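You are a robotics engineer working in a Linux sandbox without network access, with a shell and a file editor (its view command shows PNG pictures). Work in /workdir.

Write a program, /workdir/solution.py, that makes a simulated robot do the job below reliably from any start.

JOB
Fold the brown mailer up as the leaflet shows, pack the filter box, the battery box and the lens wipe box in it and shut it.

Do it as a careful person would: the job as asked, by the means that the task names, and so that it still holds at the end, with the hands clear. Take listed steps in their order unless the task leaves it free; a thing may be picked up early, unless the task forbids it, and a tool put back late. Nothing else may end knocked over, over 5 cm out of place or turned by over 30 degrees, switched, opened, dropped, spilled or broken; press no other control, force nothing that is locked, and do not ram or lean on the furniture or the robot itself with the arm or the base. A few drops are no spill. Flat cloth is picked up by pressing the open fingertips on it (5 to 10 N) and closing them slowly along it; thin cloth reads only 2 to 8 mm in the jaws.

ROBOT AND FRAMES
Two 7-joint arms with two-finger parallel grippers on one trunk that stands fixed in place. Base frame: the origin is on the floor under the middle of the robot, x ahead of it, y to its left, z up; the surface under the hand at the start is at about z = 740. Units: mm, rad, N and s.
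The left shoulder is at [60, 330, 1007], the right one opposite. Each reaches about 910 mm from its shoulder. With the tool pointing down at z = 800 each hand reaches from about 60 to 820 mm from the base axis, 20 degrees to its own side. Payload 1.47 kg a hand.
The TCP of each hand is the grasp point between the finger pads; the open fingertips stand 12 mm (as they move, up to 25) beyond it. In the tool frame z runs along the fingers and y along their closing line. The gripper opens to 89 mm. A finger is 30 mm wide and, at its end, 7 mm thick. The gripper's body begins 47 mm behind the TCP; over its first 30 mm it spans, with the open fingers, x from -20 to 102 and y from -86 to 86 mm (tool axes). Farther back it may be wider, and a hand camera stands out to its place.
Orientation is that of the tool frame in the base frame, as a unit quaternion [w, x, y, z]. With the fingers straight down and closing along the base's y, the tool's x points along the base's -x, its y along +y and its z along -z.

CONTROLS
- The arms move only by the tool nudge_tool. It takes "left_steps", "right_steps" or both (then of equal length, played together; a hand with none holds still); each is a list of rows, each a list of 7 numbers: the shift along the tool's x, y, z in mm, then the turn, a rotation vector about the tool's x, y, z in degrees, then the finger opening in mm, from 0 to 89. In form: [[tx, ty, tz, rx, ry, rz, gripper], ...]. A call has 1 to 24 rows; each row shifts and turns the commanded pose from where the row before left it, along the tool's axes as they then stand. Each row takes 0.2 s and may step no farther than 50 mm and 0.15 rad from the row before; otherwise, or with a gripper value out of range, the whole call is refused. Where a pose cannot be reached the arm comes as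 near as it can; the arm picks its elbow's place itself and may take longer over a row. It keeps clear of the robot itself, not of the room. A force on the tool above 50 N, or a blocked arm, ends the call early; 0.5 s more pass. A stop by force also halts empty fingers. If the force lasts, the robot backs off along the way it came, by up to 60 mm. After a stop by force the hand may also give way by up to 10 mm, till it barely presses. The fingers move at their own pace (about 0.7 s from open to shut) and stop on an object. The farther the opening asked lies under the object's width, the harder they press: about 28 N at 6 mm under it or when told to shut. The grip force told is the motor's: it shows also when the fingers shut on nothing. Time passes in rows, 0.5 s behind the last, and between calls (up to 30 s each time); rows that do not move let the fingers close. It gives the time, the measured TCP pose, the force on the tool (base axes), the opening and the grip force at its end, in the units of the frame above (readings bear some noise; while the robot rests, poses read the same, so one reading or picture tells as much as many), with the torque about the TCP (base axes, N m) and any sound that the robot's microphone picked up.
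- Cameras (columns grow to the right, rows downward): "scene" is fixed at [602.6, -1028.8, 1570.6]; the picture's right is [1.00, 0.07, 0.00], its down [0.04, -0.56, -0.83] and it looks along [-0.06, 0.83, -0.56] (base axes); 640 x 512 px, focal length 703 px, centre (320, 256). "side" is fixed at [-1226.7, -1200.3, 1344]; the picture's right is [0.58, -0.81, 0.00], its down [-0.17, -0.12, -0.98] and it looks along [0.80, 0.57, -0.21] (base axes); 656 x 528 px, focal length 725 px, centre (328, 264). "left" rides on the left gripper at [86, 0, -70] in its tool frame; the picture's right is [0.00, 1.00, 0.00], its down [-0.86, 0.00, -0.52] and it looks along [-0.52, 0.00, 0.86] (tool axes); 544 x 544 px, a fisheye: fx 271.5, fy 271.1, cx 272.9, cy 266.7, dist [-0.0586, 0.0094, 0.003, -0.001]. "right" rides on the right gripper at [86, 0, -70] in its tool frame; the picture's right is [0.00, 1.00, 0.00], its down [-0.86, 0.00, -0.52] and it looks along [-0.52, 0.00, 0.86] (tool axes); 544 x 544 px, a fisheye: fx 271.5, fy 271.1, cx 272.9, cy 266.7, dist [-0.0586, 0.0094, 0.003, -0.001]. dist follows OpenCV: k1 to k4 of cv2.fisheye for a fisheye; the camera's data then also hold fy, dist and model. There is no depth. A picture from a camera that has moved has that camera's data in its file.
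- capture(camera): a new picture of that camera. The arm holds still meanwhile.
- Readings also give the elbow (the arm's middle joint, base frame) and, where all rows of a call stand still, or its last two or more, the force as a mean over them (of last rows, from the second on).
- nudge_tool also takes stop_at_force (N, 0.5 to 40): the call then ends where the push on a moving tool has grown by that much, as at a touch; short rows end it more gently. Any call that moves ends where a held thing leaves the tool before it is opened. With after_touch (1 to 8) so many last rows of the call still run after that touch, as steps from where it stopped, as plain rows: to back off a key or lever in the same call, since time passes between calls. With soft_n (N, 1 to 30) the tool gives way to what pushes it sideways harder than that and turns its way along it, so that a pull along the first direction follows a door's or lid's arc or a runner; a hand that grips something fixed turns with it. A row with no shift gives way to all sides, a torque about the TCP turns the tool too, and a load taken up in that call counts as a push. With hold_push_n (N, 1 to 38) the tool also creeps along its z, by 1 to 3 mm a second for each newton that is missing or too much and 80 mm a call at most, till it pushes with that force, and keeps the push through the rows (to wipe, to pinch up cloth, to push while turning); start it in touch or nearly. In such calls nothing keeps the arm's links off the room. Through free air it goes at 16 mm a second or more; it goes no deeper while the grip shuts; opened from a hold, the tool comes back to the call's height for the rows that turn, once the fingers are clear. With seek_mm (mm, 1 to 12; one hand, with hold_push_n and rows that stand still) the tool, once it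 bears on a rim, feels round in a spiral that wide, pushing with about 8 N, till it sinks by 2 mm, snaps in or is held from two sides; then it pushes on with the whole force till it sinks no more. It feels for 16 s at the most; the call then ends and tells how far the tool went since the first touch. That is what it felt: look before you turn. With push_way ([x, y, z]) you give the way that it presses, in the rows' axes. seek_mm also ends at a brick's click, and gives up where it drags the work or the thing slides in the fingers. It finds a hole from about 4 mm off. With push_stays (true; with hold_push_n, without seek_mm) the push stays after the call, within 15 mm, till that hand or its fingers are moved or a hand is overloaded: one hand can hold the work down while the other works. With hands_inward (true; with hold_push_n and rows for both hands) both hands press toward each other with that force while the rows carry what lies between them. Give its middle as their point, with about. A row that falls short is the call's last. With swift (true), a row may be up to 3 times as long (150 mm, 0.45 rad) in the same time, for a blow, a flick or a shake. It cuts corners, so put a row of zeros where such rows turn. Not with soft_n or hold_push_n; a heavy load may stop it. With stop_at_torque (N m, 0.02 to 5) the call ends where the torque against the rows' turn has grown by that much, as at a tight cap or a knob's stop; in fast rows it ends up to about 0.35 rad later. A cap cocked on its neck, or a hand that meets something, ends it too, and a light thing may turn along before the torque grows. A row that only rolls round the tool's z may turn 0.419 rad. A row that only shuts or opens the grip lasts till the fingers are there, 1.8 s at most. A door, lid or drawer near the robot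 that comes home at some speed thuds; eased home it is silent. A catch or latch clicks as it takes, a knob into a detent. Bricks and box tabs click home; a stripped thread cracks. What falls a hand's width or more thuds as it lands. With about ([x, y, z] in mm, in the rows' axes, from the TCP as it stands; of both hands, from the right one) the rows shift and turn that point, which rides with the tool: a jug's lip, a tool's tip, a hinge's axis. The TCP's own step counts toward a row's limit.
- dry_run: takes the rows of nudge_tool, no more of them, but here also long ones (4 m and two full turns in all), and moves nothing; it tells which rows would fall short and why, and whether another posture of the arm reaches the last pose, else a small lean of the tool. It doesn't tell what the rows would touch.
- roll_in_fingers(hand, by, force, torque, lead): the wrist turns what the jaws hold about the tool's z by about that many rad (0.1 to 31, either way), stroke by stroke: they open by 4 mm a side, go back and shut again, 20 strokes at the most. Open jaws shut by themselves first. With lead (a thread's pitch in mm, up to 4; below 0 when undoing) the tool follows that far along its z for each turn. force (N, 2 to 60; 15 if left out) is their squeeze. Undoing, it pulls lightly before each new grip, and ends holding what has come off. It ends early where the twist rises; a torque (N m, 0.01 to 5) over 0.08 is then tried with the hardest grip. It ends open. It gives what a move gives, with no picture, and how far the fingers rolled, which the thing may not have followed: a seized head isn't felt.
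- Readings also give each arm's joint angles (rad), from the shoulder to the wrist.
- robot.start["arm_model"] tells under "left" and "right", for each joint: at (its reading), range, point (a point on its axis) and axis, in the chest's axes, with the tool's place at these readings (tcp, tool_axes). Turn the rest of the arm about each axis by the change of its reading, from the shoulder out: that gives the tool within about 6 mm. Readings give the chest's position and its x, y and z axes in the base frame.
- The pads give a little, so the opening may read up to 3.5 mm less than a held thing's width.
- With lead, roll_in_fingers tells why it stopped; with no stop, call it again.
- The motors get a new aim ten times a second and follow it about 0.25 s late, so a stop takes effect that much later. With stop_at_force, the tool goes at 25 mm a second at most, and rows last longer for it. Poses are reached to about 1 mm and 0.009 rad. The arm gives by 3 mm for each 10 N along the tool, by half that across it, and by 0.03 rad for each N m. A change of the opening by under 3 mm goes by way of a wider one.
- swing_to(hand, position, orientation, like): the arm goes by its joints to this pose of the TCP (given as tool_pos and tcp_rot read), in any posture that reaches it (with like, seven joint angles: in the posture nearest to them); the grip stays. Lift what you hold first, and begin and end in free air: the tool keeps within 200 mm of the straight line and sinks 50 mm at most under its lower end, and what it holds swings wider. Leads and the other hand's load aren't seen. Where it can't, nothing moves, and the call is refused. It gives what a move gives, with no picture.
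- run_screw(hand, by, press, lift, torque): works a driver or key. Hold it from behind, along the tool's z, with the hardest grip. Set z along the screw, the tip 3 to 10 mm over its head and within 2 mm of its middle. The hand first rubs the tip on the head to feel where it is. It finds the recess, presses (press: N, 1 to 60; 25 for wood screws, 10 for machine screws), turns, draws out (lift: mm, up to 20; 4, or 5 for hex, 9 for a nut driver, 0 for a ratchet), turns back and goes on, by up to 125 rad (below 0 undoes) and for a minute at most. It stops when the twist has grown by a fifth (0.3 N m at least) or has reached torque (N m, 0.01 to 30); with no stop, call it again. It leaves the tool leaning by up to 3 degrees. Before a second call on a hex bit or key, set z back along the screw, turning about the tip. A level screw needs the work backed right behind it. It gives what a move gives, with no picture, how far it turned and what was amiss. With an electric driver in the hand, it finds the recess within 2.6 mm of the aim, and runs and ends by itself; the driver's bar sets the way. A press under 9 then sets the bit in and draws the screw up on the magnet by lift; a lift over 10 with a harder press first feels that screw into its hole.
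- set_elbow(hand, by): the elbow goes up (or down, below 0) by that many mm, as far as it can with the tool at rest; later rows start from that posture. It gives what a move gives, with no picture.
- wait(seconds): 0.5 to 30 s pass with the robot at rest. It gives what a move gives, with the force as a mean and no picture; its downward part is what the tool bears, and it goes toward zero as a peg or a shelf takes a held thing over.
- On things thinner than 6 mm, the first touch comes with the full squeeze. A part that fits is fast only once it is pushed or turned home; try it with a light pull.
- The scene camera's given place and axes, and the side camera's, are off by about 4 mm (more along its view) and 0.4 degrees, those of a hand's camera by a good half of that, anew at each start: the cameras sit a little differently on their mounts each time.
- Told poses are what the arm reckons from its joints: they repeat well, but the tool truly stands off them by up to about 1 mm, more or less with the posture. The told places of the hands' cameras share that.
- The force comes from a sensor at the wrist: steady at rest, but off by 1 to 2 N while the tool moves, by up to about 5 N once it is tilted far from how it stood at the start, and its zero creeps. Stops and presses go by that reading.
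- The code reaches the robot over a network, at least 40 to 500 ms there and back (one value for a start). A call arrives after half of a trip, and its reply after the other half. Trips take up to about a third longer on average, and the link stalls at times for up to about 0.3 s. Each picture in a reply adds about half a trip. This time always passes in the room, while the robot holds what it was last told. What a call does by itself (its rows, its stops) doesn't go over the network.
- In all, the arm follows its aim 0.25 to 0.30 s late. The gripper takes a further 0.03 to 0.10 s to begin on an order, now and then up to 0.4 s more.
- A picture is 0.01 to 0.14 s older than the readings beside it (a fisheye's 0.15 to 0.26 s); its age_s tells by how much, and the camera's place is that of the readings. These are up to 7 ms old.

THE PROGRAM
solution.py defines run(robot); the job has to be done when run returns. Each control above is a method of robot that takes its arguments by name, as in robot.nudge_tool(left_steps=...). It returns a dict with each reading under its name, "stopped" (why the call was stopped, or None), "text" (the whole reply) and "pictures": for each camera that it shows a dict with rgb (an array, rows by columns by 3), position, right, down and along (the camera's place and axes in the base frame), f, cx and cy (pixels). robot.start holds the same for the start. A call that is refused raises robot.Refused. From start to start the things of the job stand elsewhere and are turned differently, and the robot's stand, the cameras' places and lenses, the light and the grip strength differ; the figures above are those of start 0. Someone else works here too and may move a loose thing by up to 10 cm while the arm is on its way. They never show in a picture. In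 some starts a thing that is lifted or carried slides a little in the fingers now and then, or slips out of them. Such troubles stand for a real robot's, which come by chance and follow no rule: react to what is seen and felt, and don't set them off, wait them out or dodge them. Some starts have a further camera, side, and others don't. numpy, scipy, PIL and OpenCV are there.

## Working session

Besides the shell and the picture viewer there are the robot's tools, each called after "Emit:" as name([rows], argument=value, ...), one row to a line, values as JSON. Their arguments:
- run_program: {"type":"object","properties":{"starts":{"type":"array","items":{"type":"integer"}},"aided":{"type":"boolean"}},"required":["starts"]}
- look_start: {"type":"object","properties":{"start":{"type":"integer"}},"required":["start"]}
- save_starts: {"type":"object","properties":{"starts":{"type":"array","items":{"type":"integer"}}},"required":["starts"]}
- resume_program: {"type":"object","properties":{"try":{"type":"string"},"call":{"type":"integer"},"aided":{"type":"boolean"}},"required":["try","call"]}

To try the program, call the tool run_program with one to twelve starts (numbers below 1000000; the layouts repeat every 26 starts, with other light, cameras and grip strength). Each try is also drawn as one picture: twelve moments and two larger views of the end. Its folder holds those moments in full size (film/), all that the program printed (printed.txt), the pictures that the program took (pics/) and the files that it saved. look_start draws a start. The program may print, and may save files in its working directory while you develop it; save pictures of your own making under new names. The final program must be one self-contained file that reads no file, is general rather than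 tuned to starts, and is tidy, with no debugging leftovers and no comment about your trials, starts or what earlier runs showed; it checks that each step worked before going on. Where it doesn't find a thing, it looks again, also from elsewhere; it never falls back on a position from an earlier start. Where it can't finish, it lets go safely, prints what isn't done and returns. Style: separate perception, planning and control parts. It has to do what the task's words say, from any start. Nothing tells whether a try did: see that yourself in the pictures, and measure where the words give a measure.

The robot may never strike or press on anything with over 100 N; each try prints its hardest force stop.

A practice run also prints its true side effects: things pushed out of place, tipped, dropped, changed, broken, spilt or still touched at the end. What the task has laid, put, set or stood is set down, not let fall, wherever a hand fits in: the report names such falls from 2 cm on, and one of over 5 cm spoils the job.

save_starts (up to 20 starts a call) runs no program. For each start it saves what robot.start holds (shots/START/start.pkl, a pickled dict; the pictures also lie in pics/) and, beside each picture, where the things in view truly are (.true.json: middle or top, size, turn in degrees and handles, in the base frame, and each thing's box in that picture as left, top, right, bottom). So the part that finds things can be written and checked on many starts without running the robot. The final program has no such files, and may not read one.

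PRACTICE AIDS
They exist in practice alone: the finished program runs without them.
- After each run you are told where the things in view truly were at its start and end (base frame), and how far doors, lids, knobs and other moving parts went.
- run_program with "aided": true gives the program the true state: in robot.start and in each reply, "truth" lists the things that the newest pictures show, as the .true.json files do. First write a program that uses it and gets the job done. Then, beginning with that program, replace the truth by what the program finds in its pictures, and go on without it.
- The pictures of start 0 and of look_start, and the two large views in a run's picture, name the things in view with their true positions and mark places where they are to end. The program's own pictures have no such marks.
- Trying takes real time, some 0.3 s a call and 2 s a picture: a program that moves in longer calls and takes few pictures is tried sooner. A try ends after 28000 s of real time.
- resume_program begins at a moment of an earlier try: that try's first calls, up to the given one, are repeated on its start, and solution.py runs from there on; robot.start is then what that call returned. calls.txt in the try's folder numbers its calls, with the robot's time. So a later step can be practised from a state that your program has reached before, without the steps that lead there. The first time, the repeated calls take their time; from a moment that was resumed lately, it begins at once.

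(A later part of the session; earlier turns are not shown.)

```bash
cd /workdir && cat src/f_job.py
```

```text
# ---------------------------------------------------------------------------
# The job
# ---------------------------------------------------------------------------

# Where the hands stand to look over the table: x, the y between them, how far out, and whether they look outward.
STATIONS = ((520, 0, 260, True), (520, 0, 120, False), (600, -40, 380, True), (400, 0, 200, True))


class Job:
    """The steps of the job, and what has been seen of the mailer (its frame and folds) and of the items."""

    def __init__(self, robot):
        self.body = Body(robot)
        self.errors = {hand: np.zeros(6) for hand in HANDS}
        self.shoulders = np.array([self.body.arms[hand].points[0, :2] for hand in HANDS])
        self.room = None
        self.frame = None
        self.folds = {}
        self.items = {}
        self.inside = {}
        self.lid_gap = math.inf

    # Looking

    def view(self, hand):
        return View(self.body.picture(hand), self.errors[hand])

    def views(self, x, middle, out, outward):
        self.body.stand_both({hand: lookout(hand, x, middle, out, outward) for hand in HANDS})
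        self.body.open_wide(HANDS)
        return [self.view(hand) for hand in HANDS]

    def survey(self):
        """Finds the flat blank, the items and what bounds the table, and learns how the cameras sit."""
        views = self.views(*STATIONS[0])
        for station in STATIONS[1:]:
            views += self.views(*station)
            frame = find_blank(views)
            items = {name: find_item(views, name) for name in ITEMS}
            room = frame is not None and all(items.values()) and find_room(views, frame, items.values())
            if room:
                self.frame, self.room, self.items = frame, room, items
                self.note("survey", room.edge, *self.errors.values())
                return
        missing = [name for name in ITEMS if not items[name]]
        raise Trouble(f"the {missing[0] if missing else 'mailer'} was not found")

    def look(self, expected=None):
        """Measures the mailer anew; expected names the creases that should have new angles by now."""
        for back, out in ((100, 125), (40, 200), (150, 150)):
            views = self.views(self.frame[0, 3] - back, self.frame[1, 3], out, False)
            found = measure_mailer(views, self.frame, self.folds, expected or {})
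            if found:
                self.frame, self.folds = found
                self.note("look")
                return views
        raise Trouble("the mailer does not look as it should")

    def look_inside(self, name):
        """Measures where the packed items and this one lie in the mailer's frame. Returns this one's place, or None."""
        views = self.look()
        walls = dict(zip(PANELS, mailer_parts(self.frame, self.folds)))
        views = [view.past([walls["front"]] + [walls[panel] for panel in roll_folds(hand, 0, 0, 0)])
                 for hand, view in zip(HANDS, views)]
        places = {}
        for sought in {name, *self.inside}:
            item = (find_item(views, sought, TABLE_TOP + CARD, wholly=False)
                    or find_item(views, sought, TABLE_TOP + CARD + 20, wholly=False))
            spots = item.frame[None, :2, 3] if item else colour_patch(views, sought, TABLE_TOP + 30)
            if spots is not None:
                x, y, _ = carry(inverse(self.frame), vec(*spots.mean(axis=0), TABLE_TOP))
                places[sought] = x, y
                self.note("inside", sought, x, y, item.share * 100 if item else "blob", item.size.height if item else "")
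                if abs(x) < FLOOR_X - 10 and abs(y) < FLOOR_Y - 8:
                    self.items[sought], self.inside[sought] = item or self.items[sought], (x, y)
        return places.get(name)

    def find(self, name):
        """Looks for an item all over the table."""
        views = []
        for station in STATIONS:
            views += self.views(*station)
            self.items[name] = find_item(views, name)
            if self.items[name]:
                return
        raise Trouble(f"the {name} was not found")

    # Moving about

    def placed(self, path):
        return [(self.frame @ m, opening) for m, opening in path]

    def go(self, hand, path, **options):
        self.body.go(hand, self.placed(path), **options)

    def where(self, hand):
        return inverse(self.frame) @ self.body.aim[hand]

    def felt(self, hand):
        return self.frame[:3, :3].T @ self.body.force(hand)

    def low(self, hand):
        return self.body.aim[hand][2, 3] < TABLE_TOP + CRUISE - 30

    def posture(self, hand, tools):
        arm = self.body.arms[hand]
        return best_posture(arm, self.body.joints(hand), [overhead(arm, tools[0])] + tools)

    def enter(self, hand, tools, opening):
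        """Brings a hand over the first of these poses, in a posture that suits them all."""
        joints, cost = self.posture(hand, tools)
        self.note("enter", hand, cost)
        if cost > BEARABLE:
            raise Trouble(f"the {hand} arm does not reach its work")
        self.body.swing(hand, overhead(self.body.arms[hand], tools[0]), joints)
        self.body.opening[hand] = opening

    def come(self, hand, path):
        """Like enter, for a path on the mailer; the other hand makes way if it has nothing to do."""
        if not self.low(OTHER[hand]):
            self.park(OTHER[hand])
        self.enter(hand, [self.frame @ m for m, _ in path], path[0][1])

    def rise(self, hand, distance=60.0):
        self.body.unpress(hand)
        away = drawn_back(self.body.aim[hand], distance)
        self.body.go(hand, [(away, None), (overhead(self.body.arms[hand], away), None)])

    def park(self, hand):
        if SIDE[hand] * (self.frame[1, 3] - self.body.aim[hand][1, 3]) < 290:
            self.body.stand(hand, lookout(hand, 340, min(self.frame[1, 3], 20.0), 320, True))

    def back_off(self):
        """Lets go of everything and takes both hands up. The light mailer is held down until the last."""
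        body = self.body
        for hand in sorted(HANDS, key=lambda hand: hand in body.pressed):
            body.aim[hand] = body.pose(hand)
            body.pressed.pop(hand, None)
            if self.low(hand):
                if body.holding(hand):
                    body.touch(hand, shifted(body.aim[hand], (TABLE_TOP - body.aim[hand][2, 3]) * Z), step=5.0)
                if body.width(hand) > 1.5:
                    body.grip(hand, body.width(hand) + 16)
                self.rise(hand, 80)

    def attempt(self, step, *arguments):
        """Tries a step. Tells whether it went through; if not, the hands are taken clear."""
        try:
            step(*arguments)
            return True
        except Trouble as trouble:
            print(f"Trying again: {trouble}.")
            self.back_off()
            return False

    # Clearing the way and sliding the blank into place

    def arrange(self):
        """Gets the blank to where both hands can fold it, with the items out of its way."""
        self.survey()
        goal = work_place(self.room, self.items)
        for _ in range(12):
            place = place_of(self.frame)
            there = np.linalg.norm((place - goal)[:2]) < 8 and abs(wrap(place[2] - goal[2])) < 2.5
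            route = place[None] if there else slide_route(self.room, self.shoulders, place, goal, self.items)
            needed = needed_space(route)
            blocking = [name for name in ITEMS if self.hindering(name, needed)]
            self.note("arrange", goal, len(route), *blocking)
            for name in sorted(blocking, key=lambda name: -nearest(needed, self.items[name])):
                if self.hindering(name, needed):
                    self.attempt(self.put_aside, name, needed)
            if there and not blocking:
                return
            if not blocking:
                self.attempt(self.slide, *first_stretch(self.room, self.shoulders, route))
            self.survey()
        raise Trouble("the blank could not be slid to where it can be folded")

    def others(self, name):
        return [item for other, item in self.items.items() if other != name]

    def hindering(self, name, needed):
        item = self.items[name]
        return (nearest(needed, item) < 10
                or any(nearest(other.frame[:2, 3], item) < 55 for other in self.others(name)))

    def slide(self, cage, route):
        """Slides the blank along a route between a finger of each hand."""
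        body = self.body
        if len(route) < 2:
            raise Trouble("the hands cannot get at the blank")
        corners = sorted(cage, key=lambda corner: -carry(on_table(*route[0]), corner)[1])
        paths = {}
        for hand, corner in zip(HANDS, corners):
            def cost(camera):
                tools = [m for m, _ in caging_path(corner, camera, route, 0.0)]
                return self.posture(hand, tools)[1] + crowding(self.room, tools, OPEN)
            camera = min((Y, -Y), key=cost)
            paths[hand] = caging_path(corner, camera, route, 0.0)
            self.come(hand, [(inverse(self.frame) @ m, opening) for m, opening in paths[hand]])
            body.go(hand, [(shifted(paths[hand][0][0], height * Z), 0.0) for height in (120, 32)])
            body.touch(hand, shifted(paths[hand][0][0], -5 * Z))
            height = body.aim[hand][2, 3] - paths[hand][0][0][2, 3]
            self.note("cage", hand, height)
            paths[hand] = caging_path(corner, camera, route, height - 0.5)
            if height > 6:
                break
        else:
            body.together({hand: paths[hand][:2] for hand in HANDS}, step=3)
            self.note("caged", *[body.force(hand) for hand in HANDS])
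            body.together({hand: paths[hand][2:-1] for hand in HANDS}, step=12, turn=4)
            self.note("slid", *[body.force(hand) for hand in HANDS])
            body.together({hand: paths[hand][-1:] for hand in HANDS}, step=3)
        for hand in paths:
            self.rise(hand)

    # Handling the items

    def hand_for(self, name):
        return "left" if self.items[name].frame[1, 3] > self.frame[1, 3] else "right"

    def best_grip(self, name, grips, route):
        """Of the sides from which an item can be taken and these grips: the cost, the item so turned, the grip."""
        item, options = self.items[name], []
        blocks = [item_block(other) for other in self.others(name)] + (mailer_blocks(self.frame) if self.folds else [])
        for way in ways_round(item):
            for grip in grips:
                tools = [m @ item_grasp(item.size, grip) for m in route(way)]
                nearby = [drawn_back(tools[0], 150)] + tools[:5]
                cost = (self.posture(self.hand_for(name), tools)[1] + 0.002 * apart(tools[0], tools[-1])[1]
                        + crowding(self.room, nearby, min(OPEN, span(item.size, grip) + 26), blocks))
                options.append((cost, way, grip))
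        return min(options, key=lambda option: option[0])

    def pick(self, name, grips, route):
        """Grips an item. Returns the hand and the tool's poses along the route from there on."""
        body, hand, item = self.body, self.hand_for(name), self.items[name]
        _, way, grip = self.best_grip(name, grips, route)
        grasp, width = item_grasp(item.size, grip), span(item.size, grip)
        self.park(OTHER[hand])
        self.enter(hand, [m @ grasp for m in route(way)], OPEN)
        for _ in range(4):
            body.go(hand, [(drawn_back(way @ grasp, 70), OPEN)])
            seen = find_item([self.view(hand)], name)
            if seen is None:
                raise Trouble(f"the {name} is not where it was")
            self.items[name] = seen
            planned, way = way, min(ways_round(seen), key=lambda m: apart(m, way)[1])
            distance, angle = apart(planned, way)
            self.note("hover", name, distance, angle, seen.share * 100)
            if distance > 40 or angle > 20 or seen.size != item.size:
                raise Trouble(f"the {name} has moved")
            if distance > 12:
                continue
            body.go(hand, [(drawn_back(way @ grasp, 60), width + 26)])
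            if not body.touch(hand, way @ grasp, 4.0, 5.0) or body.aim[hand][2, 3] < (way @ grasp)[2, 3] + 2:
                body.grip(hand, width - 6)
                self.note("gripped", body.width(hand))
                if abs(body.width(hand) - width) < 4:
                    return hand, [m @ grasp for m in route(way)[1:]]
            body.grip(hand, width + 26)
        raise Trouble(f"the {name} could not be gripped")

    def transfer(self, name, grips, route):
        """Carries an item along a route and sets it down by feel, for it may have slid in the fingers."""
        body = self.body
        hand, tools = self.pick(name, grips, route)
        width, above = body.width(hand), min(48.0, tools[-2][2, 3] - tools[-1][2, 3])
        body.go(hand, [(m, None) for m in tools[:-1]] + [(shifted(tools[-1], above * Z), None)], step=25)
        if abs(body.width(hand) - width) > 4:
            raise Trouble(f"the {name} slipped out")
        if not body.touch(hand, shifted(tools[-1], 26 * Z), 8.0, 5.0):
            body.touch(hand, shifted(tools[-1], -3 * Z), step=4.0)
        self.note("set down", body.aim[hand][:3, 3] - tools[-1][:3, 3], body.width(hand))
        body.grip(hand, width + 9)
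        body.go(hand, [(shifted(body.aim[hand], 45 * Z), None)], step=15)
        return hand

    def place_clear_of(self, name, needed):
        shoulder = self.shoulders[HANDS.index(self.hand_for(name))]
        place = spare_place(self.room, shoulder, needed, self.items[name], self.others(name))
        if place is None:
            raise Trouble(f"there is no other place for the {name}")
        return place

    def shift(self, name, grips, place, yaw):
        self.rise(self.transfer(name, grips, lambda way: aside_path(way, place, yaw)))
        self.items[name] = self.items[name]._replace(frame=on_table(*place, yaw))

    def move_to(self, name, place):
        """Moves an item to a place on the table, turned so that its hand takes it up again easily.

        One that lies far off or hemmed in is first brought into the open, by whichever grip gets at it."""
        yaw = -90 - 40 * SIDE[self.hand_for(name)]
        if self.best_grip(name, PLAIN_GRIPS, lambda way: aside_path(way, place, yaw))[0] > EASY:
            open_place = self.place_clear_of(name, needed_space(place_of(self.frame)[None]))
            self.shift(name, ALL_GRIPS, open_place, yaw_of(self.items[name].frame))
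        self.shift(name, PLAIN_GRIPS, place, yaw)

    def put_aside(self, name, needed):
        """Moves an item to the nearest place that is clear of the needed points."""
        self.move_to(name, self.place_clear_of(name, needed))

    def put_in(self, name, slot):
        """Sets an item down in the mailer and, if its slot says so, pushes it to the side."""
        def route(way):
< truncated lines 307-364 >
...f.put_in, name, slot)
            place = self.look_inside(name)
            if name in self.inside:
                break
            if place and abs(place[0]) < 175 and abs(place[1]) < 130:
                self.attempt(self.drag, -math.copysign(70.0, place[0]))
                self.look()
            self.find(name)
        else:
            raise Trouble(f"the {name} could not be packed")
        way_home = place_of(inverse(self.frame) @ home)[0]
        if abs(way_home) > 30:
            self.attempt(self.drag, way_home)
            self.look_inside(name)

    def pack(self, name):
        """Gets an item into the mailer and, where the fingers have room for that, to its place there."""
        slot = SLOTS[name]
        if slot.pushed_to is None:
            slot = slot_between(slot, [(self.items[other].size, x, y) for other, (x, y) in self.inside.items()])
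        self.get_in(name, slot)
        for _ in range(3):
            x, y = self.inside[name]
            short = 0.0 if slot.pushed_to is None else (slot.pushed_to - x) * math.copysign(1.0, slot.pushed_to)
            if 3 < short < 70:
                self.attempt(self.push_on, name, x, y, short if short < 8 else 0.0)
            elif slot.pushed_to is None and y < slot.y - 4 and abs(x) < 22:
                self.attempt(self.draw_back, name, slot, x)
            else:
                break
            self.look_inside(name)

    # Folding

    def hold(self, hand, spot, force=24.0):
        """Presses the mailer on the table with the shut fingers."""
        self.come(hand, [(spot, 0.0)])
        self.go(hand, [(shifted(spot, 100 * Z), 0.0), (shifted(spot, 6 * Z), 0.0)])
        if not self.body.touch(hand, self.frame @ shifted(spot, -6 * Z)):
            raise Trouble("the mailer is not under the hand")
        self.note("touched", self.where(hand)[:3, 3] - spot[:3, 3])
        self.body.press(hand, force)
        self.note("held", self.where(hand)[:3, 3] - spot[:3, 3], self.body.force(hand))

    def lift(self, hand, crease, camera, pin, then):
        """Raises a flat panel by its edge. The path that is to follow decides the posture."""
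        def at(beyond, drop):
            tip = crease.at(crease.reach + beyond, 0) - drop * Z
            return crease.finger(tip, LIFT_LEAN, camera, LIFT_OPENING)
        self.come(hand, [at(8, 0)] + then)
        self.go(hand, [at(8, -90)])
        if self.folds.get(crease.name, 0.0) > 22:
            return
        self.go(hand, [at(8, -6)])
        free = self.felt(hand)
        self.body.touch(hand, self.frame @ at(8, 7)[0])
        drop = at(8, 0)[0][2, 3] - self.where(hand)[2, 3] + 0.7
        self.go(hand, [at(8, drop), at(-5, drop)], step=3)
        for _ in range(3):
            push = (self.felt(hand) - free) @ crease.out
            self.note("lift", drop, self.felt(hand) - free, self.felt(OTHER[hand]))
            if abs(push - pin) < 1.5:
                break
            crease.point += crease.out * (push - pin) / 2.0
            self.go(hand, [at(-5, drop)], step=3)
        path = lifting_path(crease, camera, drop)
        self.go(hand, path[:6], step=4)
        self.note("lifting", self.felt(hand) - free)
        self.go(hand, path[6:], step=6)

    def check_card(self, hand, what):
        self.note("grasp", what, self.body.width(hand), self.felt(hand))
        if not 1.2 < self.body.width(hand) < 6.0:
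            raise Trouble(f"the {hand} hand did not get hold of the {what}")

    def overbend(self, hand, there, back, seconds=5.0):
        """Holds a crease bent past its mark until it has taken the fold, and eases it back."""
        self.go(hand, there, step=10, turn=5)
        self.body.wait(seconds)
        self.note("peak", self.felt(hand))
        self.go(hand, back, step=10, turn=5)

    def raise_wall(self, wall):
        """Stands the front or the back wall up: the left hand holds it while the right one takes its ear."""
        end = END[wall]
        crease = Crease(f"right {wall} ear", along=end * (FLOOR_Y + 26))
        there, back = wall_path(wall)
        self.hold("left", wall_hold(wall))
        self.lift("right", crease, end * Y, 8.0, there)
        self.go("right", shovel_path(crease, end * Y, 60) + [ear_grasp(wall, 0, 60, LIFT_OPENING)], step=8)
        self.body.pinch("right")
        self.check_card("right", "ear")
        self.rise("left")
        self.park("left")
        self.overbend("right", there, back, 6.0)
        self.body.grip("right", 30)
        self.rise("right")

    def hold_floor(self, hand):
        self.hold(hand, floor_hold(hand))

    def hold_ears(self, hand):
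        """Draws the front and the back wall upright and presses the mailer down by this side's ears."""
        path = squaring_path(hand)
        self.come(hand, path)
        self.go(hand, path[:2])
        self.go(hand, path[2:-1], step=1.5)
        self.note("square", self.body.width(hand), self.felt(hand))
        if not self.body.touch(hand, self.frame @ path[-1][0], 4.0):
            raise Trouble("the ears are not under the hand")
        self.note("touched", self.where(hand)[:3, 3], self.felt(hand))
        self.body.press(hand, 12.0)
        self.note("held", self.where(hand)[:3, 3], self.felt(hand))

    def fold_ear(self, hand, wall):
        there, back = ear_path(hand, wall, self.folds[wall])
        self.come(hand, there)
        self.go(hand, there[:2])
        self.go(hand, there[2:], step=8)
        self.note("ear", self.felt(hand))
        self.body.wait(4)
        self.go(hand, back, step=10)
        self.rise(hand)

    def raise_side(self, hand):
        """Lifts a side's inner wall and sets the crease of the outer wall by it."""
        crease = Crease(f"{hand} inner")
        there, back = side_path(hand)
        self.lift(hand, crease, Y, 9.0, there)
        self.go(hand, shovel_path(crease, Y, 75) + [inner_grasp(hand, 0, 67, LIFT_OPENING)], step=8)
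        self.body.pinch(hand)
        self.check_card(hand, "side wall")
        self.overbend(hand, there, back, 3.0)
        self.body.grip(hand, 30)
        self.rise(hand)

    def roll_side(self, hand, ease):
        """Rolls a side wall over the ears; ease is how far the holding hand gives while the ears are caught."""
        body = self.body
        over, down = roll_path(hand, self.folds)
        self.come(hand, over + down)
        self.go(hand, over[:2])
        self.go(hand, over[2:], step=8, turn=4)
        self.note("over", self.felt(hand))
        free = body.force(hand)
        if ease:
            body.work(OTHER[hand], [(shifted(body.aim[OTHER[hand]], ease * Z), None)], step=2)
        self.note("eased", self.felt(OTHER[hand]))
        locked = False
        with contextlib.suppress(Trouble):
            body.work(hand, self.placed(down), step=4, turn=4)
            locked = any(self.lock_roll(hand, free) for _ in range(3))
        if locked:
            body.grip(hand, 30)
        else:
            body.work(hand, self.placed(unroll_path(hand)), step=6, turn=4)
        self.rise(hand)

    def lock_roll(self, hand, free):
        """Presses a rolled wall's tabs into the floor with the palm. Tells whether they clicked."""
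        body, clicks = self.body, self.body.clicks
        body.grip(hand, 0)
        self.note("pinch", body.width(hand), self.felt(hand))
        body.settle(hand)
        self.note("soft", body.width(hand), self.felt(hand), self.where(hand)[:3, 3])
        pinched, height = body.aim[hand], self.where(hand)[2, 3]
        body.grip(hand, 12)
        body.work(hand, [(shifted(pinched, (PALM_DOWN - height) * Z), None)], step=3)
        body.grip(hand, 7.8)
        body.load(hand, 39, free, TABLE_TOP + PALM_DOWN - 10)
        body.wait(3)
        self.note("pressed", body.clicks - clicks, self.felt(hand))
        body.work(hand, [(body.pose(hand), None)], step=3)
        if body.clicks == clicks:
            body.grip(hand, 12)
            body.work(hand, [(pinched, None)], step=3)
        return body.clicks > clicks

    def fold_wings(self):
        """Both hands turn the lid's wings in and lower the lid by them."""
        body = self.body
        paths = {hand: wing_path(hand, self.folds["lid"], self.folds.get(f"{hand} wing", 0.0)) for hand in HANDS}
        for hand in HANDS:
            self.enter(hand, [self.frame @ m for m, _ in paths[hand][0] + paths[hand][1]], 44.0)
        body.together({hand: self.placed(paths[hand][0]) for hand in HANDS}, step=25)
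        body.pinch(*HANDS)
        for hand in HANDS:
            self.check_card(hand, "wing")
        body.together({hand: self.placed(paths[hand][1]) for hand in HANDS}, step=6, turn=4)
        self.note("wings", *[self.felt(hand) for hand in HANDS])

    def let_go(self, hand):
        self.body.grip(hand, 24)
        self.rise(hand, 70)

    def fold_flaps(self, hand):
        """One hand keeps the lid lowered by its wing until the other has taken the tuck flap."""
        lid = self.folds["lid"]
        if lid < HANDOVER - 10:
            self.fold_wings()
            self.let_go(hand)
            lid = HANDOVER
        reach, lower, bend, back = tuck_path(hand, lid, self.folds.get("tuck", 0.0))
        self.come(hand, reach + lower + bend)
        self.go(hand, reach, step=25)
        self.body.pinch(hand)
        self.check_card(hand, "tuck flap")
        if self.low(OTHER[hand]):
            self.let_go(OTHER[hand])
        self.hold(OTHER[hand], rim_hold(OTHER[hand]), 20.0)
        self.overbend(hand, lower, bend[:1])
        self.overbend(hand, bend[1:], back)
        self.let_go(hand)
        self.rise(OTHER[hand])

    def shut_lid(self, hand):
        """Leads the tuck flap in behind the front wall and presses the lid home."""
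        path = closing_path(hand)
        self.hold(OTHER[hand], rim_hold(OTHER[hand]), 20.0)
        self.come(hand, path)
        self.go(hand, path[:1])
        self.body.work(hand, self.placed(path[1:]), step=4, turn=3)
        spot = tool_pose(vec(0, -42, RIM - 1), Z, SIDE[hand] * X)
        self.body.work(hand, self.placed([(shifted(spot, 6 * Z), 0.0)]), step=4, turn=3)
        self.body.touch(hand, self.frame @ spot, 9.0)
        self.body.wait(6)
        self.lid_gap = self.where(hand)[2, 3] - spot[2, 3]
        self.note("pressed", self.where(hand)[:3, 3] - spot[:3, 3], self.felt(hand))
        self.rise(hand)
        self.rise(OTHER[hand])

    def square_up(self):
        """Presses the front and the back wall upright again, which shutting the lid may have pushed outward."""
        paths = {hand: clamp_path(wall) for hand, wall in zip(HANDS, END)}
        for hand in HANDS:
            self.come(hand, paths[hand])
            self.go(hand, paths[hand][:2])
        self.body.move({hand: self.placed(paths[hand][2:3]) for hand in HANDS}, step=2, stop_at_force=9)
        self.note("clamped", *[self.felt(hand) for hand in HANDS])
        self.body.together({hand: self.placed(paths[hand][3:4]) for hand in HANDS}, step=3)
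        self.body.together({hand: self.placed(paths[hand][4:]) for hand in HANDS})

    def achieve(self, what, expected, least, step, *arguments):
        """Repeats a step until the creases named in least are seen to be bent that far."""
        for _ in range(3):
            self.attempt(step, *arguments)
            self.look(expected)
            if all(self.folds[name] > angle for name, angle in least.items()):
                return
        raise Trouble(f"the {what} could not be folded")

    def with_floor_held(self, step, hand, *arguments):
        self.hold_floor(OTHER[hand])
        step(hand, *arguments)
        self.rise(OTHER[hand])

    def walls(self):
        """Stands the front and the back wall up."""
        for wall in END:
            expected = {wall: 78, f"right {wall} ear": 12, **({"lid": 0} if wall == "back" else {})}
            self.achieve(f"{wall} wall", expected, {wall: 62}, self.raise_wall, wall)

    def fold_ears(self, hand):
        for wall in END:
            self.fold_ear(hand, wall)

    def ears(self, hands=HANDS):
        """Turns the ears in."""
        for hand in hands:
            names = [f"{hand} {wall} ear" for wall in END]
            self.achieve(f"{hand} ears", dict.fromkeys(names, 88), dict.fromkeys(names, 60),
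                         self.with_floor_held, self.fold_ears, hand)

    def sides(self, hands=("right", "left")):
        """Raises both side walls; a first one that is rolled too early jams the other side's ears."""
        for hand in hands:
            self.achieve(f"{hand} side wall", roll_folds(hand, 44, 2, 26), {f"{hand} outer": 30},
                         self.with_floor_held, self.raise_side, hand)

    def roll(self, hand):
        """Rolls a side wall, the first while the ears of the other side are held. One that lies flat is raised anew."""
        if self.folds[f"{hand} outer"] < 15:
            self.ears([hand])
            self.sides([hand])
        if self.folds[f"{OTHER[hand]} outer"] > 80:
            self.with_floor_held(self.roll_side, hand, 0.0)
        else:
            self.hold_ears(OTHER[hand])
            self.roll_side(hand, 7.0)
            self.rise(OTHER[hand])

    def rolls(self):
        """Rolls both side walls over the ears until their tabs click into the floor."""
        for hand in ("right", "left"):
            ears = {f"{hand} {wall} ear": 90 for wall in END}
            expected = {**dict.fromkeys(END, 88), **ears, **roll_folds(hand, 90, 90, 90)}
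            self.achieve(f"{hand} side wall", expected, {f"{hand} outer": 80, f"{hand} inner": 70}, self.roll, hand)

    def packing(self):
        for name in SLOTS:
            self.pack(name)

    def closing(self):
        """Folds the wings and the tuck flap in and shuts the lid."""
        wings = {f"{hand} wing": 88 for hand in HANDS}
        self.achieve("lid's flaps", {"lid": 52, "tuck": 48, **wings}, {"lid": 36, "tuck": 30}, self.fold_flaps, "right")
        self.achieve("lid", {"lid": 90, "tuck": 90}, {"lid": 76, "tuck": 76}, self.shut_lid, "right")
        if min(self.folds[wall] for wall in END) < 87:
            self.achieve("front or the back wall", dict.fromkeys(END, 90), dict.fromkeys(END, 86), self.square_up)
        if self.lid_gap > 6:
            raise Trouble("the lid does not go all the way down")


def run(robot):
    job = Job(robot)
    steps = [("laying the blank out", job.arrange), ("raising the front and the back wall", job.walls),
             ("turning the ears in", job.ears), ("raising the side walls", job.sides),
             ("rolling the side walls over", job.rolls), ("packing", job.packing), ("shutting the lid", job.closing)]
    for done, (_, step) in enumerate(steps):
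        try:
            step()
        except Trouble as trouble:
            with contextlib.suppress(Trouble):
                job.back_off()
            print(f"Stopped because {trouble}. Not done: {', '.join(name for name, _ in steps[done:])}.")
            return
    print("The mailer is folded, packed and shut.")
```

```bash
cd /workdir && cat runs/083_start133/log.txt | cut -c1-260 | head -150; ls runs/083_start133 runs/083_start133/film
```

```text
 20.7 #8 survey 348.0 [-1.6  0.6  4.3  0.2 -0.3  0.1] [-0.   0.  -0.6  0.  -0.1  0.2] | bat=433,-475,751_y-110 fil=466,208,748_y-120 len=618,-503,749_y74 ~=553,-239,741_y-105
      seen [ 553.5 -237.9 -104.9]
 20.7 #8 arrange [ 465. -100.  -90.] 12 battery box filter box |
      grip bat 2 cost 0.1 (0, 10, False)
      grip bat 2 cost 0.1 (0, 10, False)
 20.7 #8 enter right 0.0 |
 32.1 #11 hover battery box 2.2 0.0 81.4 |
 38.6 #14 gripped 44.0 | bat=433,-475,751_y-109
 44.4 #17 set down [ 0.8 -0.4  0.4] 44.0 | bat=433,-528,751_y-130
      grip fil 2 cost 0.3 (0, 10, False)
      grip fil 2 cost 0.3 (0, 10, False)
 49.3 #20 enter left 0.1 |
 60.5 #23 hover filter box 1.2 0.4 80.2 |
 67.5 #26 gripped 53.9 | fil=466,207,749_y-119
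 74.6 #29 set down [-2.2  0.3  0.2] 53.9 | fil=464,277,749_y-50
 98.6 #41 survey 348.0 [-1.8  0.9  4.7  0.3 -0.2  0.1] [-0.1  0.  -0.6  0.  -0.1  0.1] | fil=464,277,748_y-50
      seen [ 553.5 -237.9 -104.9]
 98.6 #41 arrange [ 465. -100.  -90.] 12 |
108.4 #42 enter left 0.4 |
122.0 #45 cage left -0.1 |
122.0 #45 enter right 0.1 |
133.5 #48 cage right -0.1 |
135.4 #49 caged [-0.6  0.7  2.1] [ 0.3 -0.9  2.4] |
140.6 #50 slid [ 1.6 -0.8  2.7] [ 0.3 -0.9  1.8] | ~=471,-100,741_y-91
164.9 #62 survey 348.0 [-2.5 -1.1  5.   0.1 -0.2  0.2] [-0.7 -0.1 -0.9 -0.  -0.   0.1] | ~=471,-100,742_y-91
      seen [ 470.8 -100.1  -91.3]
164.9 #62 arrange [ 465. -100.  -90.] 1 |
173.3 #63 enter left 0.1 |
179.7 #66 touched [-0.2  0.5 -0.3] |
183.1 #68 held [-0.4  0.2 -0.8] [-2.5  2.7 25.4] |
183.1 #68 enter right 2.4 |
195.2 #73 lift 1.5 [11.1 -1.9  4.7] [-1.8 -1.7 23.5] |
196.1 #74 lift 1.5 [ 8.4 -1.5  4.6] [-1.7 -1.4 23.3] |
200.9 #75 lifting [ 4.5 -1.8  8.4] | Rfe=69
210.6 #78 grasp ear 3.1 [0.1 0.5 3. ] | Rfe=59
235.8 #84 peak [-1.2 -1.4  7.3] | Lfe=-2 Rbe=1 Rfe=-1 Rw=1 b=0 f=136 ~=472,-100,742_y-91
256.2 #92 look | Lfe=-1 Rfe=13 Rtop=0 f=80 ~=472,-101,742_y-93
      seen [ 471.1 -100.5  -92.4] f=80 Rfe=13
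262.4 #93 enter left 1.7 |
269.2 #96 touched [-0.2  0.5 -0.2] | ~=472,-102,741_y-93
272.6 #98 held [-0.9 -0.3 -0.7] [-3.8  3.3 24.7] |
272.6 #98 enter right 2.2 |
284.3 #103 lift 1.3 [ 8.7 -1.2  2.5] [-3.  -3.7 24.7] | ~=472,-102,742_y-93
289.1 #104 lifting [ 1.8 -0.  -0.3] | Rbe=74
298.1 #107 grasp ear 2.8 [0.9 1.4 0.1] | Rbe=60
325.1 #113 peak [0.2 1.5 7. ] | Rbe=-1 b=136 f=79 ~=471,-103,742_y-92
344.5 #121 look | Lbe=-1 Rbe=15 Rout=1 ~=466,-105,742_y-89
      seen [ 465.5 -104.   -89. ] f=79 Rfe=15 b=76 Rbe=16 lid=1
351.1 #122 enter right 0.5 | Rtop=0 b=77
362.5 #125 touched [-0.5  1.2 -0. ] | b=76 ~=466,-105,741_y-89
365.8 #127 held [-0.1  0.9 -0.8] [ 2.5 -1.1 24.6] |
365.8 #127 enter left 0.6 |
378.3 #130 ear [0.  0.4 0.3] | Lfe=155 f=74
388.9 #133 enter left 0.7 | Lfe=90
400.0 #136 ear [-0.  -0.5  0. ] | Lbe=153 b=71
424.8 #146 look | Lbe=88 ~=465,-105,741_y-89
      seen [ 465.2 -104.3  -89.1] f=75 Rfe=14 b=71 Rbe=15 lid=-0 Lfe=89 Lbe=89
431.1 #147 enter left 0.1 |
442.1 #150 touched [-0.7  0.2 -0.4] | ~=466,-105,741_y-89
445.4 #152 held [-0.9  0.2 -1.3] [-2.3  2.6 25.2] |
445.4 #152 enter right 0.5 |
457.1 #155 ear [1.1 0.8 0.4] | Rfe=157 f=71 ~=466,-106,741_y-89
467.8 #158 enter right 0.5 | Rfe=91
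478.0 #161 ear [ 0.6 -0.4  0. ] | Rbe=155 b=70
501.6 #171 look | Rbe=89 Rout=0
      seen [ 465.8 -104.9  -89.1] f=72 Rfe=89 b=70 Rbe=89 lid=-1 Lfe=92 Lbe=90
509.0 #172 enter left 0.1 | b=69
520.0 #175 touched [ 0.8 -0.2 -0.4] |
523.3 #177 held [ 0.5 -0.3 -1.3] [-1.7  2.  24.6] |
523.3 #177 enter right 0.1 |
534.6 #182 lift 1.1 [ 9.  -0.4  2.1] [-1.9 -1.8 24.5] |
539.6 #183 lifting [1.5 0.3 0.8] | Rin=58 Rout=5 Rtop=11
548.5 #186 grasp side wall 2.8 [-2.8  0.1  0.2] | Rin=56 Rout=8
555.5 #188 peak [ 1.   0.3 -7.6] | Lfe=89 Rin=8 Rout=84 Rtop=-2 ~=466,-106,742_y-89
576.1 #198 look | Rin=26 Rout=44 Rtop=2 ~=467,-107,741_y-89
      seen [ 466.3 -105.3  -89. ] f=71 Rfe=90 b=70 Rbe=90 lid=-0 Lfe=94 Lbe=91 Rout=44 Rtop=4 Rin=25
582.7 #199 enter right 0.5 |
593.1 #202 touched [-1.2  0.5 -0.1] | ~=467,-106,741_y-89
596.4 #204 held [-1.1  0.1 -0.6] [ 1.9 -0.9 23.3] |
596.4 #204 enter left 0.2 |
607.1 #209 lift 1.5 [-5.  -0.2  3.9] [ 1.   2.  23.5] | ~=466,-106,741_y-89
608.1 #210 lift 1.5 [-7.8 -0.6  5.1] [ 1.2  1.9 23.6] |
613.0 #211 lifting [-1.3  0.3  0.8] | Lin=54 Lout=6 Ltop=12 ~=466,-107,741_y-89
622.3 #214 grasp side wall 2.8 [4.6 1.6 0. ] | Lin=55 Lout=8 Ltop=11 ~=466,-106,741_y-89
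629.5 #216 peak [-0.2 -2.2 -5.9] | Lin=11 Lout=82 Ltop=-3
649.9 #226 look | Lin=27 Lout=43 Ltop=1 Rw=0
      seen [ 465.8 -104.6  -88.9] f=71 Rfe=91 b=70 Rbe=91 lid=0 Lfe=94 Lbe=92 Rout=44 Rtop=5 Rin=24 Lout=44 Ltop=3 Lin=25
656.4 #227 enter left 0.1 |
663.5 #230 square 26.4 [ 0.7 -0.3  4.4] | Lfe=90 b=82 f=88
665.2 #231 touched [-97.6  -1.7  75.9] [ 1.  -0.   3.2] | Lbe=89 b=86 f=90
668.2 #233 held [-99.   -4.4  70.8] [ 0.7 -1.2  9.4] | Lbe=87 Lfe=88 b=91 f=92
668.2 #233 enter right 1.0 |
684.6 #237 over [ 0.1 -0.2  0. ] | Lbe=88 Lfe=89 Rout=36 Rw=1 b=73 f=75 lid=-1 ~=472,50,741_y-93
686.2 #238 eased [ 0.6  0.1 -0.2] |
695.0 #245 pinch 0.0 [0.  0.2 0.4] | Rin=24 Rout=34 Rtop=1 b=72 ~=473,56,741_y-94
697.8 #246 soft 0.0 [0.1 0.2 0.2] [94.9 -0.6 52.3] |
702.8 #250 load 8.1 [0.1 0.4 0. ] 39.3 |
704.1 #251 load 8.1 [0.1 0.1 0.2] 36.1 |
705.5 #252 load 8.1 [0.3 0.3 0.2] 31.6 |
709.2 #253 pressed 0 [0.  0.2 0.2] |
714.5 #257 pinch 0.0 [-0.  -0.2  0.1] |
717.2 #258 soft 0.0 [ 0.1 -0.1  0.2] [94.5 -0.5 52.4] |
722.3 #262 load 8.1 [0.3 0.1 0.4] 39.3 |
723.6 #263 load 8.1 [0.1 0.2 0.4] 36.0 |
725.0 #264 load 8.1 [0.  0.2 0.1] 31.7 |
728.7 #265 pressed 0 [-0.1 -0.3  0.2] |
734.1 #269 pinch 0.0 [-0.3  0.   0.6] |
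736.9 #270 soft 0.0 [0.  0.  0.4] [94.4  0.3 51.4] |
741.9 #274 load 8.1 [0.1 0.4 0.1] 40.2 |
743.3 #275 load 8.1 [0.4 0.3 0. ] 35.5 |
744.6 #276 load 8.1 [0.1 0.  0.3] 32.6 |
748.4 #277 pressed 0 [ 0.1 -0.1  0.4] |
772.1 #294 look | Rout=40
      seen [472.5  56.9 -93.4] f=75 Rfe=91 b=73 Rbe=89 lid=-2 Lfe=93 Lbe=88 Rout=38 Rtop=91 Rin=92 Lout=43 Ltop=0 Lin=23
779.9 #295 enter left 0.1 |
787.6 #298 square 27.9 [ 0.1 -0.2  4.6] | Lout=40 b=83 f=92
789.0 #299 touched [-97.8  -1.6  76.6] [ 0.2 -0.1  3.3] | f=90
792.0 #301 held [-97.9  -3.4  71.8] [-0.4 -1.6  9.5] | b=88 f=92
792.0 #301 enter right 4.4 |
803.6 #304 over [ 0.  -0.1  0.2] | Rout=27 Rtop=0
805.2 #305 eased [0.5 0.4 4.3] | Lfe=88
814.2 #312 pinch 2.8 [ 0.1 -0.1  0.4] | Rbe=90 Rfe=90 Rin=23
816.9 #313 soft 2.8 [0.2 0.1 0. ] [95.9 -0.5 52.7] |
822.0 #317 load 8.1 [0.  0.2 0. ] 40.2 | Rbe=89
823.3 #318 load 8.1 [-0.1  0.  -0.1] 35.5 |
824.7 #319 load 8.1 [-0.6 -1.8  6.2] 34.6 |
826.0 #320 load 8.1 [-0.7 -3.  14. ] 34.0 | Rout=25
827.4 #321 load 7.8 [ 0.  -2.9 21.4] 32.8 | Rfe=91 Rout=22
831.1 #322 pressed 0 [ 1.5  1.1 19.9] |
837.1 #326 pinch 3.1 [-0.7  0.3  0. ] | Rbe=90 Rfe=90 Rout=27
839.8 #327 soft 2.8 [-0.9  0.   0.1] [96.3 -0.4 51.7] |
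844.9 #331 load 8.1 [-0.2  0.1  0. ] 39.9 | Rbe=89
846.3 #332 load 8.1 [-0.1  0.1  0.1] 36.4 |
847.6 #333 load 8.1 [-0.8 -1.3  4.5] 34.8 |
849.0 #334 load 8.1 [-1.  -2.2 12.5] 33.9 | Rout=26
852.7 #335 pressed 0 [ 2.1 -0.9 12.6] | Rout=25
858.0 #339 pinch 2.8 [-0.3 -0.3  0. ] | Rbe=90 Rout=27 ~=473,56,742_y-94
860.7 #340 soft 2.8 [-0.6  0.2  0. ] [96.5 -0.3 52.7] |
865.8 #344 load 8.1 [ 0.2  0.3 -0.1] 40.0 | Rbe=89 ~=473,56,741_y-94
867.2 #345 load 8.1 [ 0.2  0.3 -0.3] 35.4 |
868.5 #346 load 8.1 [-1.1 -1.6  7.2] 34.6 |
869.9 #347 load 8.1 [-1.5 -2.7 15.5] 34.1 | Rout=25
871.3 #348 load 8.1 [-1.8 -3.7 22.6] 33.7 | Rout=24
875.0 #349 pressed 0 [ 3.8 -1.4 22.9] |
902.7 #366 look | Rfe=91 ~=473,56,741_y-93
      seen [472.2  57.  -93.4] f=81 Rfe=90 b=77 Rbe=92 lid=0 Lfe=93 Lbe=91 Rout=30 Rtop=86 Rin=86 Lout=41 Ltop=2 Lin=23
909.1 #367 enter left 0.1 | b=77 f=80
916.5 #370 square 28.5 [ 0.4 -0.5  4.7] | Lfe=89 b=85 f=90
918.1 #371 touched [-97.9   0.9  77.4] [0.6 0.3 4.2] | b=83 f=87 ~=473,56,741_y-94
921.0 #373 held [-98.3  -1.9  72.3] [ 0.3 -1.3 10.8] | Lfe=88 b=90 f=92
runs/083_start133:
calls.txt
film
film.png
log.txt
pics
pics.pkl
printed.txt
solution.py

runs/083_start133/film:
00_0s.png
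01_42s.png
02_83s.png
03_122s.png
04_183s.png
05_262s.png
06_328s.png
07_462s.png
08_639s.png
09_789s.png
10_924s.png
11_1032s.png
```

```bash
cd /workdir && cat src/e_control.py; cat dev/hook.py
```

```text
# ---------------------------------------------------------------------------
# Control
# ---------------------------------------------------------------------------

SLIPPED = "left the tool"


class Body:
    """The two arms: their readings, and moves given as tool poses in the base frame."""

    def __init__(self, robot):
        self.robot = robot
        self.reading = robot.start
        self.clicks = 0
        self.pressed = {}
        self.arms = {hand: Arm(robot.start, hand) for hand in HANDS}
        self.aim = {hand: self.pose(hand) for hand in HANDS}
        self.opening = {hand: min(OPEN, self.width(hand)) for hand in HANDS}

    def pose(self, hand):
        w, x, y, z = self.reading[hand + "_tcp_rot"]
        return pose(self.reading[hand + "_tool_pos"], Rotation.from_quat([x, y, z, w]).as_matrix())

    def joints(self, hand):
        return np.array(self.reading[hand + "_joint angles"], float)

    def force(self, hand):
        return np.array(self.reading[hand + "_force"], float)

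    def width(self, hand):
        return float(self.reading[hand + "_width"])

    def holding(self, hand):
        """Whether the fingers have stopped on something thicker than card."""
        return self.width(hand) > max(14.0, self.opening[hand] + 2.0)

    def picture(self, hand):
        return self.robot.capture(camera=hand)["pictures"][hand]

    def call(self, control, **arguments):
        """Calls one of the robot's controls, keeps its readings and counts the clicks that it heard."""
        try:
            self.reading = getattr(self.robot, control)(**arguments)
        except self.robot.Refused as refusal:
            self.aim = {hand: self.pose(hand) for hand in HANDS}
            raise Trouble(f"{control} was refused: {refusal}") from None
        self.clicks += str(self.reading.get("heard") or "").count("click")

    def wait(self, seconds):
        self.call("wait", seconds=seconds)

    def rows(self, paths, step, turn):
        """Cuts the paths (hand: [(pose, opening), ...]) into rows that are played together."""
        rows = {hand: [] for hand in paths}
        for stops in zip(*paths.values()):
            gaps = [apart(self.aim[hand], goal) for hand, (goal, _) in zip(paths, stops)]
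            count = max(1, math.ceil(max(max(d / step, a / turn) for d, a in gaps) - 1e-6))
            for hand, (goal, opening) in zip(paths, stops):
                begin = self.aim[hand]
                if opening is not None:
                    self.opening[hand] = float(min(OPEN, max(0.0, opening)))
                for i in range(1, count + 1):
                    now = blend(begin, goal, i / count)
                    change = inverse(self.aim[hand]) @ now
                    rows[hand].append([*map(float, change[:3, 3]),
                                       *map(float, np.degrees(rotvec(change[:3, :3]))), self.opening[hand]])
                    self.aim[hand] = now
        return rows

    def move(self, paths, step=40.0, turn=8.0, **options):
        """Plays the paths. Returns why the move was stopped, or None."""
        rows = self.rows(paths, step, turn)
        count = len(next(iter(rows.values())))
        size = math.ceil(count / math.ceil(count / 24))
        for first in range(0, count, size):
            steps = {hand + "_steps": rows[hand][first:first + size] for hand in rows}
            self.call("nudge_tool", **steps, **options)
            if self.reading["stopped"]:
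                break
        if self.reading["stopped"] or "hold_push_n" in options:
            for hand in paths:
                self.aim[hand] = self.pose(hand)
        return self.reading["stopped"]

    def go(self, hand, path, **options):
        """A move of one hand that is not meant to be stopped."""
        self.together({hand: path}, **options)

    def together(self, paths, **options):
        stopped = self.move(paths, **options)
        if stopped:
            raise Trouble(f"a move was stopped: {stopped}")

    def work(self, hand, path, **options):
        """A move in which card may come and go between the fingers."""
        for stop in path:
            for _ in range(4):
                stopped = self.move({hand: [stop]}, **options)
                if not stopped:
                    break
                if SLIPPED not in stopped:
                    raise Trouble(f"a move was stopped: {stopped}")

    def touch(self, hand, goal, force=3.0, step=2.0):
        """Moves toward a pose until the hand feels something. Tells whether it did."""
        return bool(self.move({hand: [(goal, None)]}, step=step, stop_at_force=force))

    def grip(self, hand, opening):
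        self.work(hand, [(self.aim[hand], opening)])

    def pinch(self, *hands):
        """Shuts the fingers on card by stages, for a snap would jerk the whole mailer."""
        self.together({hand: [(self.aim[hand], opening) for opening in (30, 20, 12, 6, 0)] for hand in hands})

    def settle(self, hand):
        """Lets the tool give way until it sits square on what it grips."""
        self.move({hand: [(self.aim[hand], None)] * 10}, soft_n=3)
        self.aim[hand] = self.pose(hand)

    def load(self, hand, force, free, floor):
        """Steps straight down until the tool bears this much more than when free, or gets as low as floor."""
        for _ in range(24):
            push = self.force(hand) - free
            if push[2] > force - 1.5 or self.pose(hand)[2, 3] < floor:
                break
            step = 0.35 * push * (1, 1, 0) - min(4.0, 0.5 * (force - push[2])) * Z
            self.work(hand, [(shifted(self.aim[hand], step), None)], step=2)
            self.note("load", self.width(hand), self.force(hand) - free, self.pose(hand)[2, 3] - 740)

    def press(self, hand, force):
        """From a touch, presses straight down and keeps it up. The arm would give outward under the load."""
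        inward = unit((self.arms[hand].points[0] - self.aim[hand][:3, 3]) * (1, 1, 0))
        self.pressed[hand] = force * (0.27 * inward - 0.5 * Z)
        self.go(hand, [(shifted(self.aim[hand], self.pressed[hand]), None)], step=3)
        self.bear_down(hand, force, 4, push_stays=True)

    def unpress(self, hand):
        if hand in self.pressed:
            self.work(hand, [(shifted(self.aim[hand], -self.pressed.pop(hand)), None)], step=3)

    def bear_down(self, hand, force, rows, **options):
        self.move({hand: [(self.aim[hand], None)] * rows}, hold_push_n=force,
                  push_way=[float(v) for v in -self.aim[hand][2, :3]], **options)

    def swing(self, hand, goal, joints):
        """Takes a hand through free air to a pose, in the posture of these joint angles.

        Where the other hand is too near for that, it first draws away from it."""
        if joints is None:
            raise Trouble(f"the {hand} arm does not reach so far")
        turn = np.roll(Rotation.from_matrix(goal[:3, :3]).as_quat(), 1)
        order = dict(hand=hand, position=goal[:3, 3].tolist(), orientation=turn.tolist(), like=joints.tolist())
        try:
            self.call("swing_to", **order)
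        except Trouble:
            if apart(*self.aim.values())[0] > 300:
                raise
            self.go(hand, [(shifted(self.aim[hand], -100 * SIDE[hand] * Y), None)])
            self.call("swing_to", **order)
        self.aim[hand] = self.pose(hand)
        if self.reading["stopped"]:
            raise Trouble(f"a swing was stopped: {self.reading['stopped']}")

    def stand(self, hand, goal):
        """Swings a hand to a pose in free air, unless it is there."""
        distance, angle = apart(self.aim[hand], goal)
        if distance > 25 or angle > 10:
            self.swing(hand, goal, best_posture(self.arms[hand], self.joints(hand), [goal])[0])

    def stand_both(self, goals):
        """Stands both hands, in the order in which they are not in each other's way."""
        first, second = sorted(HANDS, key=lambda hand: SIDE[hand] * (goals[hand][1, 3] - self.aim[hand][1, 3]))
        try:
            self.stand(first, goals[first])
        except Trouble:
            first, second = second, first
            self.stand(first, goals[first])
        self.stand(second, goals[second])

    def open_wide(self, hands):
        hands = [hand for hand in hands if self.width(hand) < OPEN - 5]
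        if hands:
            self.move({hand: [(self.aim[hand], OPEN)] for hand in hands})





import pickle as _pickle, sys as _sys
np.set_printoptions(suppress=True, precision=1, linewidth=200)
AB={'left':'L','right':'R','front':'f','back':'b','inner':'in','outer':'out','wall':'','lid':'lid','tuck':'tuck','flap':'','ear':'e','wing':'w','top':'top'}
_LOG=open('log.txt','w',buffering=1); _PICS=[]; _seen={}; _JOB=[]; _calls=[0]
def _p(*a): print(*a,file=_LOG)
def angles(truth):
    o={}
    for t in truth or []:
        if 'now' in t: o[''.join(AB[x] for x in t['name'].replace('lid wing','wing').split()[2:])]='%.0f'%(t['now']+0.001)
        if t['name']=='brown mailer': o['~']='%d,%d,%d_y%.0f'%(*t['centre'],t['yaw'])+('_t%.0f'%t['tilt'] if t['tilt'] else '')
        if t['name'] in ITEMS: o[t['name'][:3]]='%d,%d,%d_y%.0f'%(*t['centre'],t['yaw'])+('_t%.0f'%t['tilt'] if t['tilt'] else '')
    return o
def _note(self,tag,*v):
    job=_JOB[0]; out=[]; r=job.body.reading
    for k,a in sorted(angles(job.body.robot.truth).items()):
        if _seen.get(k,'0')!=a and a!='-0': out.append(k+'='+a)
        _seen[k]=a
    _p('%5.1f #%d'%(r['time'],_calls[0]),tag,*[np.round(x,1) if not isinstance(x,str) else x for x in v],'|',*out)
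    if tag in('look','survey'): _p('      seen',place_of(job.frame),*['%s=%.0f'%(''.join(AB[x] for x in k.split()),a) for k,a in job.folds.items()])
Job.note=Body.note=_note
def shot(job,*cams):
    for c in cams or ('scene',): job.body.robot.capture(camera=c); job.note('pic',c)
def true_folds(truth):
    return {t['name'][13:].replace(' wall top',' top').replace(' wall','').replace('lid wing','wing').replace(' flap',''):t['now'] for t in truth if 'now' in t}
_STD=('stops so far','time','chest','truth','left_tool_pos','right_tool_pos','left_tcp_rot','right_tcp_rot','left_force','right_force','left_mean','right_mean','left_torque','right_torque','left_width','right_width','left_finger','right_finger','left_joint','right_joint','left_elbow','right_elbow','left_still','right_still','left joints allow','right joints allow','head pan')
class _Spy:
    def __init__(s,r): s._r=r; s.start=r.start; s.Refused=r.Refused; s.truth=r.start.get('truth')
    def __getattr__(s,n):
        f=getattr(s._r,n)
        def g(*a,**k):
            _calls[0]+=1
            r=f(*a,**k); s.truth=r.get('truth')
            if n!='capture':
                if r['left_elbow'][1]>362: _p('   ## elbow',_calls[0],n,r['left_elbow'][1],r['left_tool_pos'])
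                if 'left the tool' in str(r['stopped']) and _JOB[0].frame is not None and max(k.get('right_steps',[[0]])[0][-1],k.get('left_steps',[[0]])[0][-1]) in (38,42,48):
                    for h in HANDS:
                        if h+'_steps' in k: _p('   SLIP #%d'%_calls[0],h,'rows',len(k[h+'_steps']),'at',carry(inverse(_JOB[0].frame),r[h+'_tool_pos']),r[h+'_width'],r.get('heard'))
                for l in r['text'].split('\n'):
                    if l.strip() and not l.startswith(_STD) and 'stop_at_force' not in k: _p('   >>',l[:150])
            else:
                job=_JOB[0]
                with open('pics.pkl','ab') as o: _pickle.dump(dict(call=_calls[0],hand=k['camera'],pic=r['pictures'][k['camera']],truth=r.get('truth'),frame=job.frame,folds=dict(job.folds),err={h:e.copy() for h,e in job.errors.items()}),o)
            return r
        return g
_init=Job.__init__
def _inited(self,robot): _JOB[:]=[self]; _init(self,_Spy(robot))
Job.__init__=_inited
_tinit=Trouble.__init__
def _trouble(self,*a): _p('   !! TROUBLE',*a); _tinit(self,*a)
Trouble.__init__=_trouble
_bg=Job.best_grip
def _best(self,name,grips,route):
    r=_bg(self,name,grips,route); _p('      grip',name[:3],len(grips),'cost %.1f'%r[0],tuple(r[2])); return r
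Job.best_grip=_best
def rel(job,name):
    for t in job.body.robot.truth or []:
        if t['name']==name:
            p=carry(inverse(job.frame),t['centre']); return '%s %.0f,%.0f,%.0f y%.0f t%.0f'%(name[:3],*p,wrap(t['yaw']-yaw_of(job.frame),180),t['tilt'] or 0)
    return name[:3]+' unseen'
_li=Job.look_inside
def _inside(self,name):
    r=_li(self,name); _p('      TRUE',rel(self,name)); return r
Job.look_inside=_inside
```

```bash
cd /workdir && sed -n 225,242p runs/083_start133/calls.txt | cut -c1-400; cat runs/083_start133/printed.txt | tail -20; grep -n ">>" runs/083_start133/log.txt | head
```

```text
225 650.1 s capture
226 650.4 s capture
227 656.4 s swing_to
228 658.2 s swing_to
229 660.4 s nudge_tool
230 663.5 s nudge_tool
231 665.2 s nudge_tool
232 666.6 s nudge_tool
233 668.2 s nudge_tool
234 674.6 s swing_to
235 676.7 s nudge_tool
236 681.0 s nudge_tool
237 684.6 s nudge_tool
238 686.2 s nudge_tool
239 687.3 s nudge_tool
240 688.5 s nudge_tool
241 689.6 s nudge_tool
242 690.8 s nudge_tool
Stopped because the right side wall could not be folded. Not done: rolling the side walls over, packing, shutting the lid.
```

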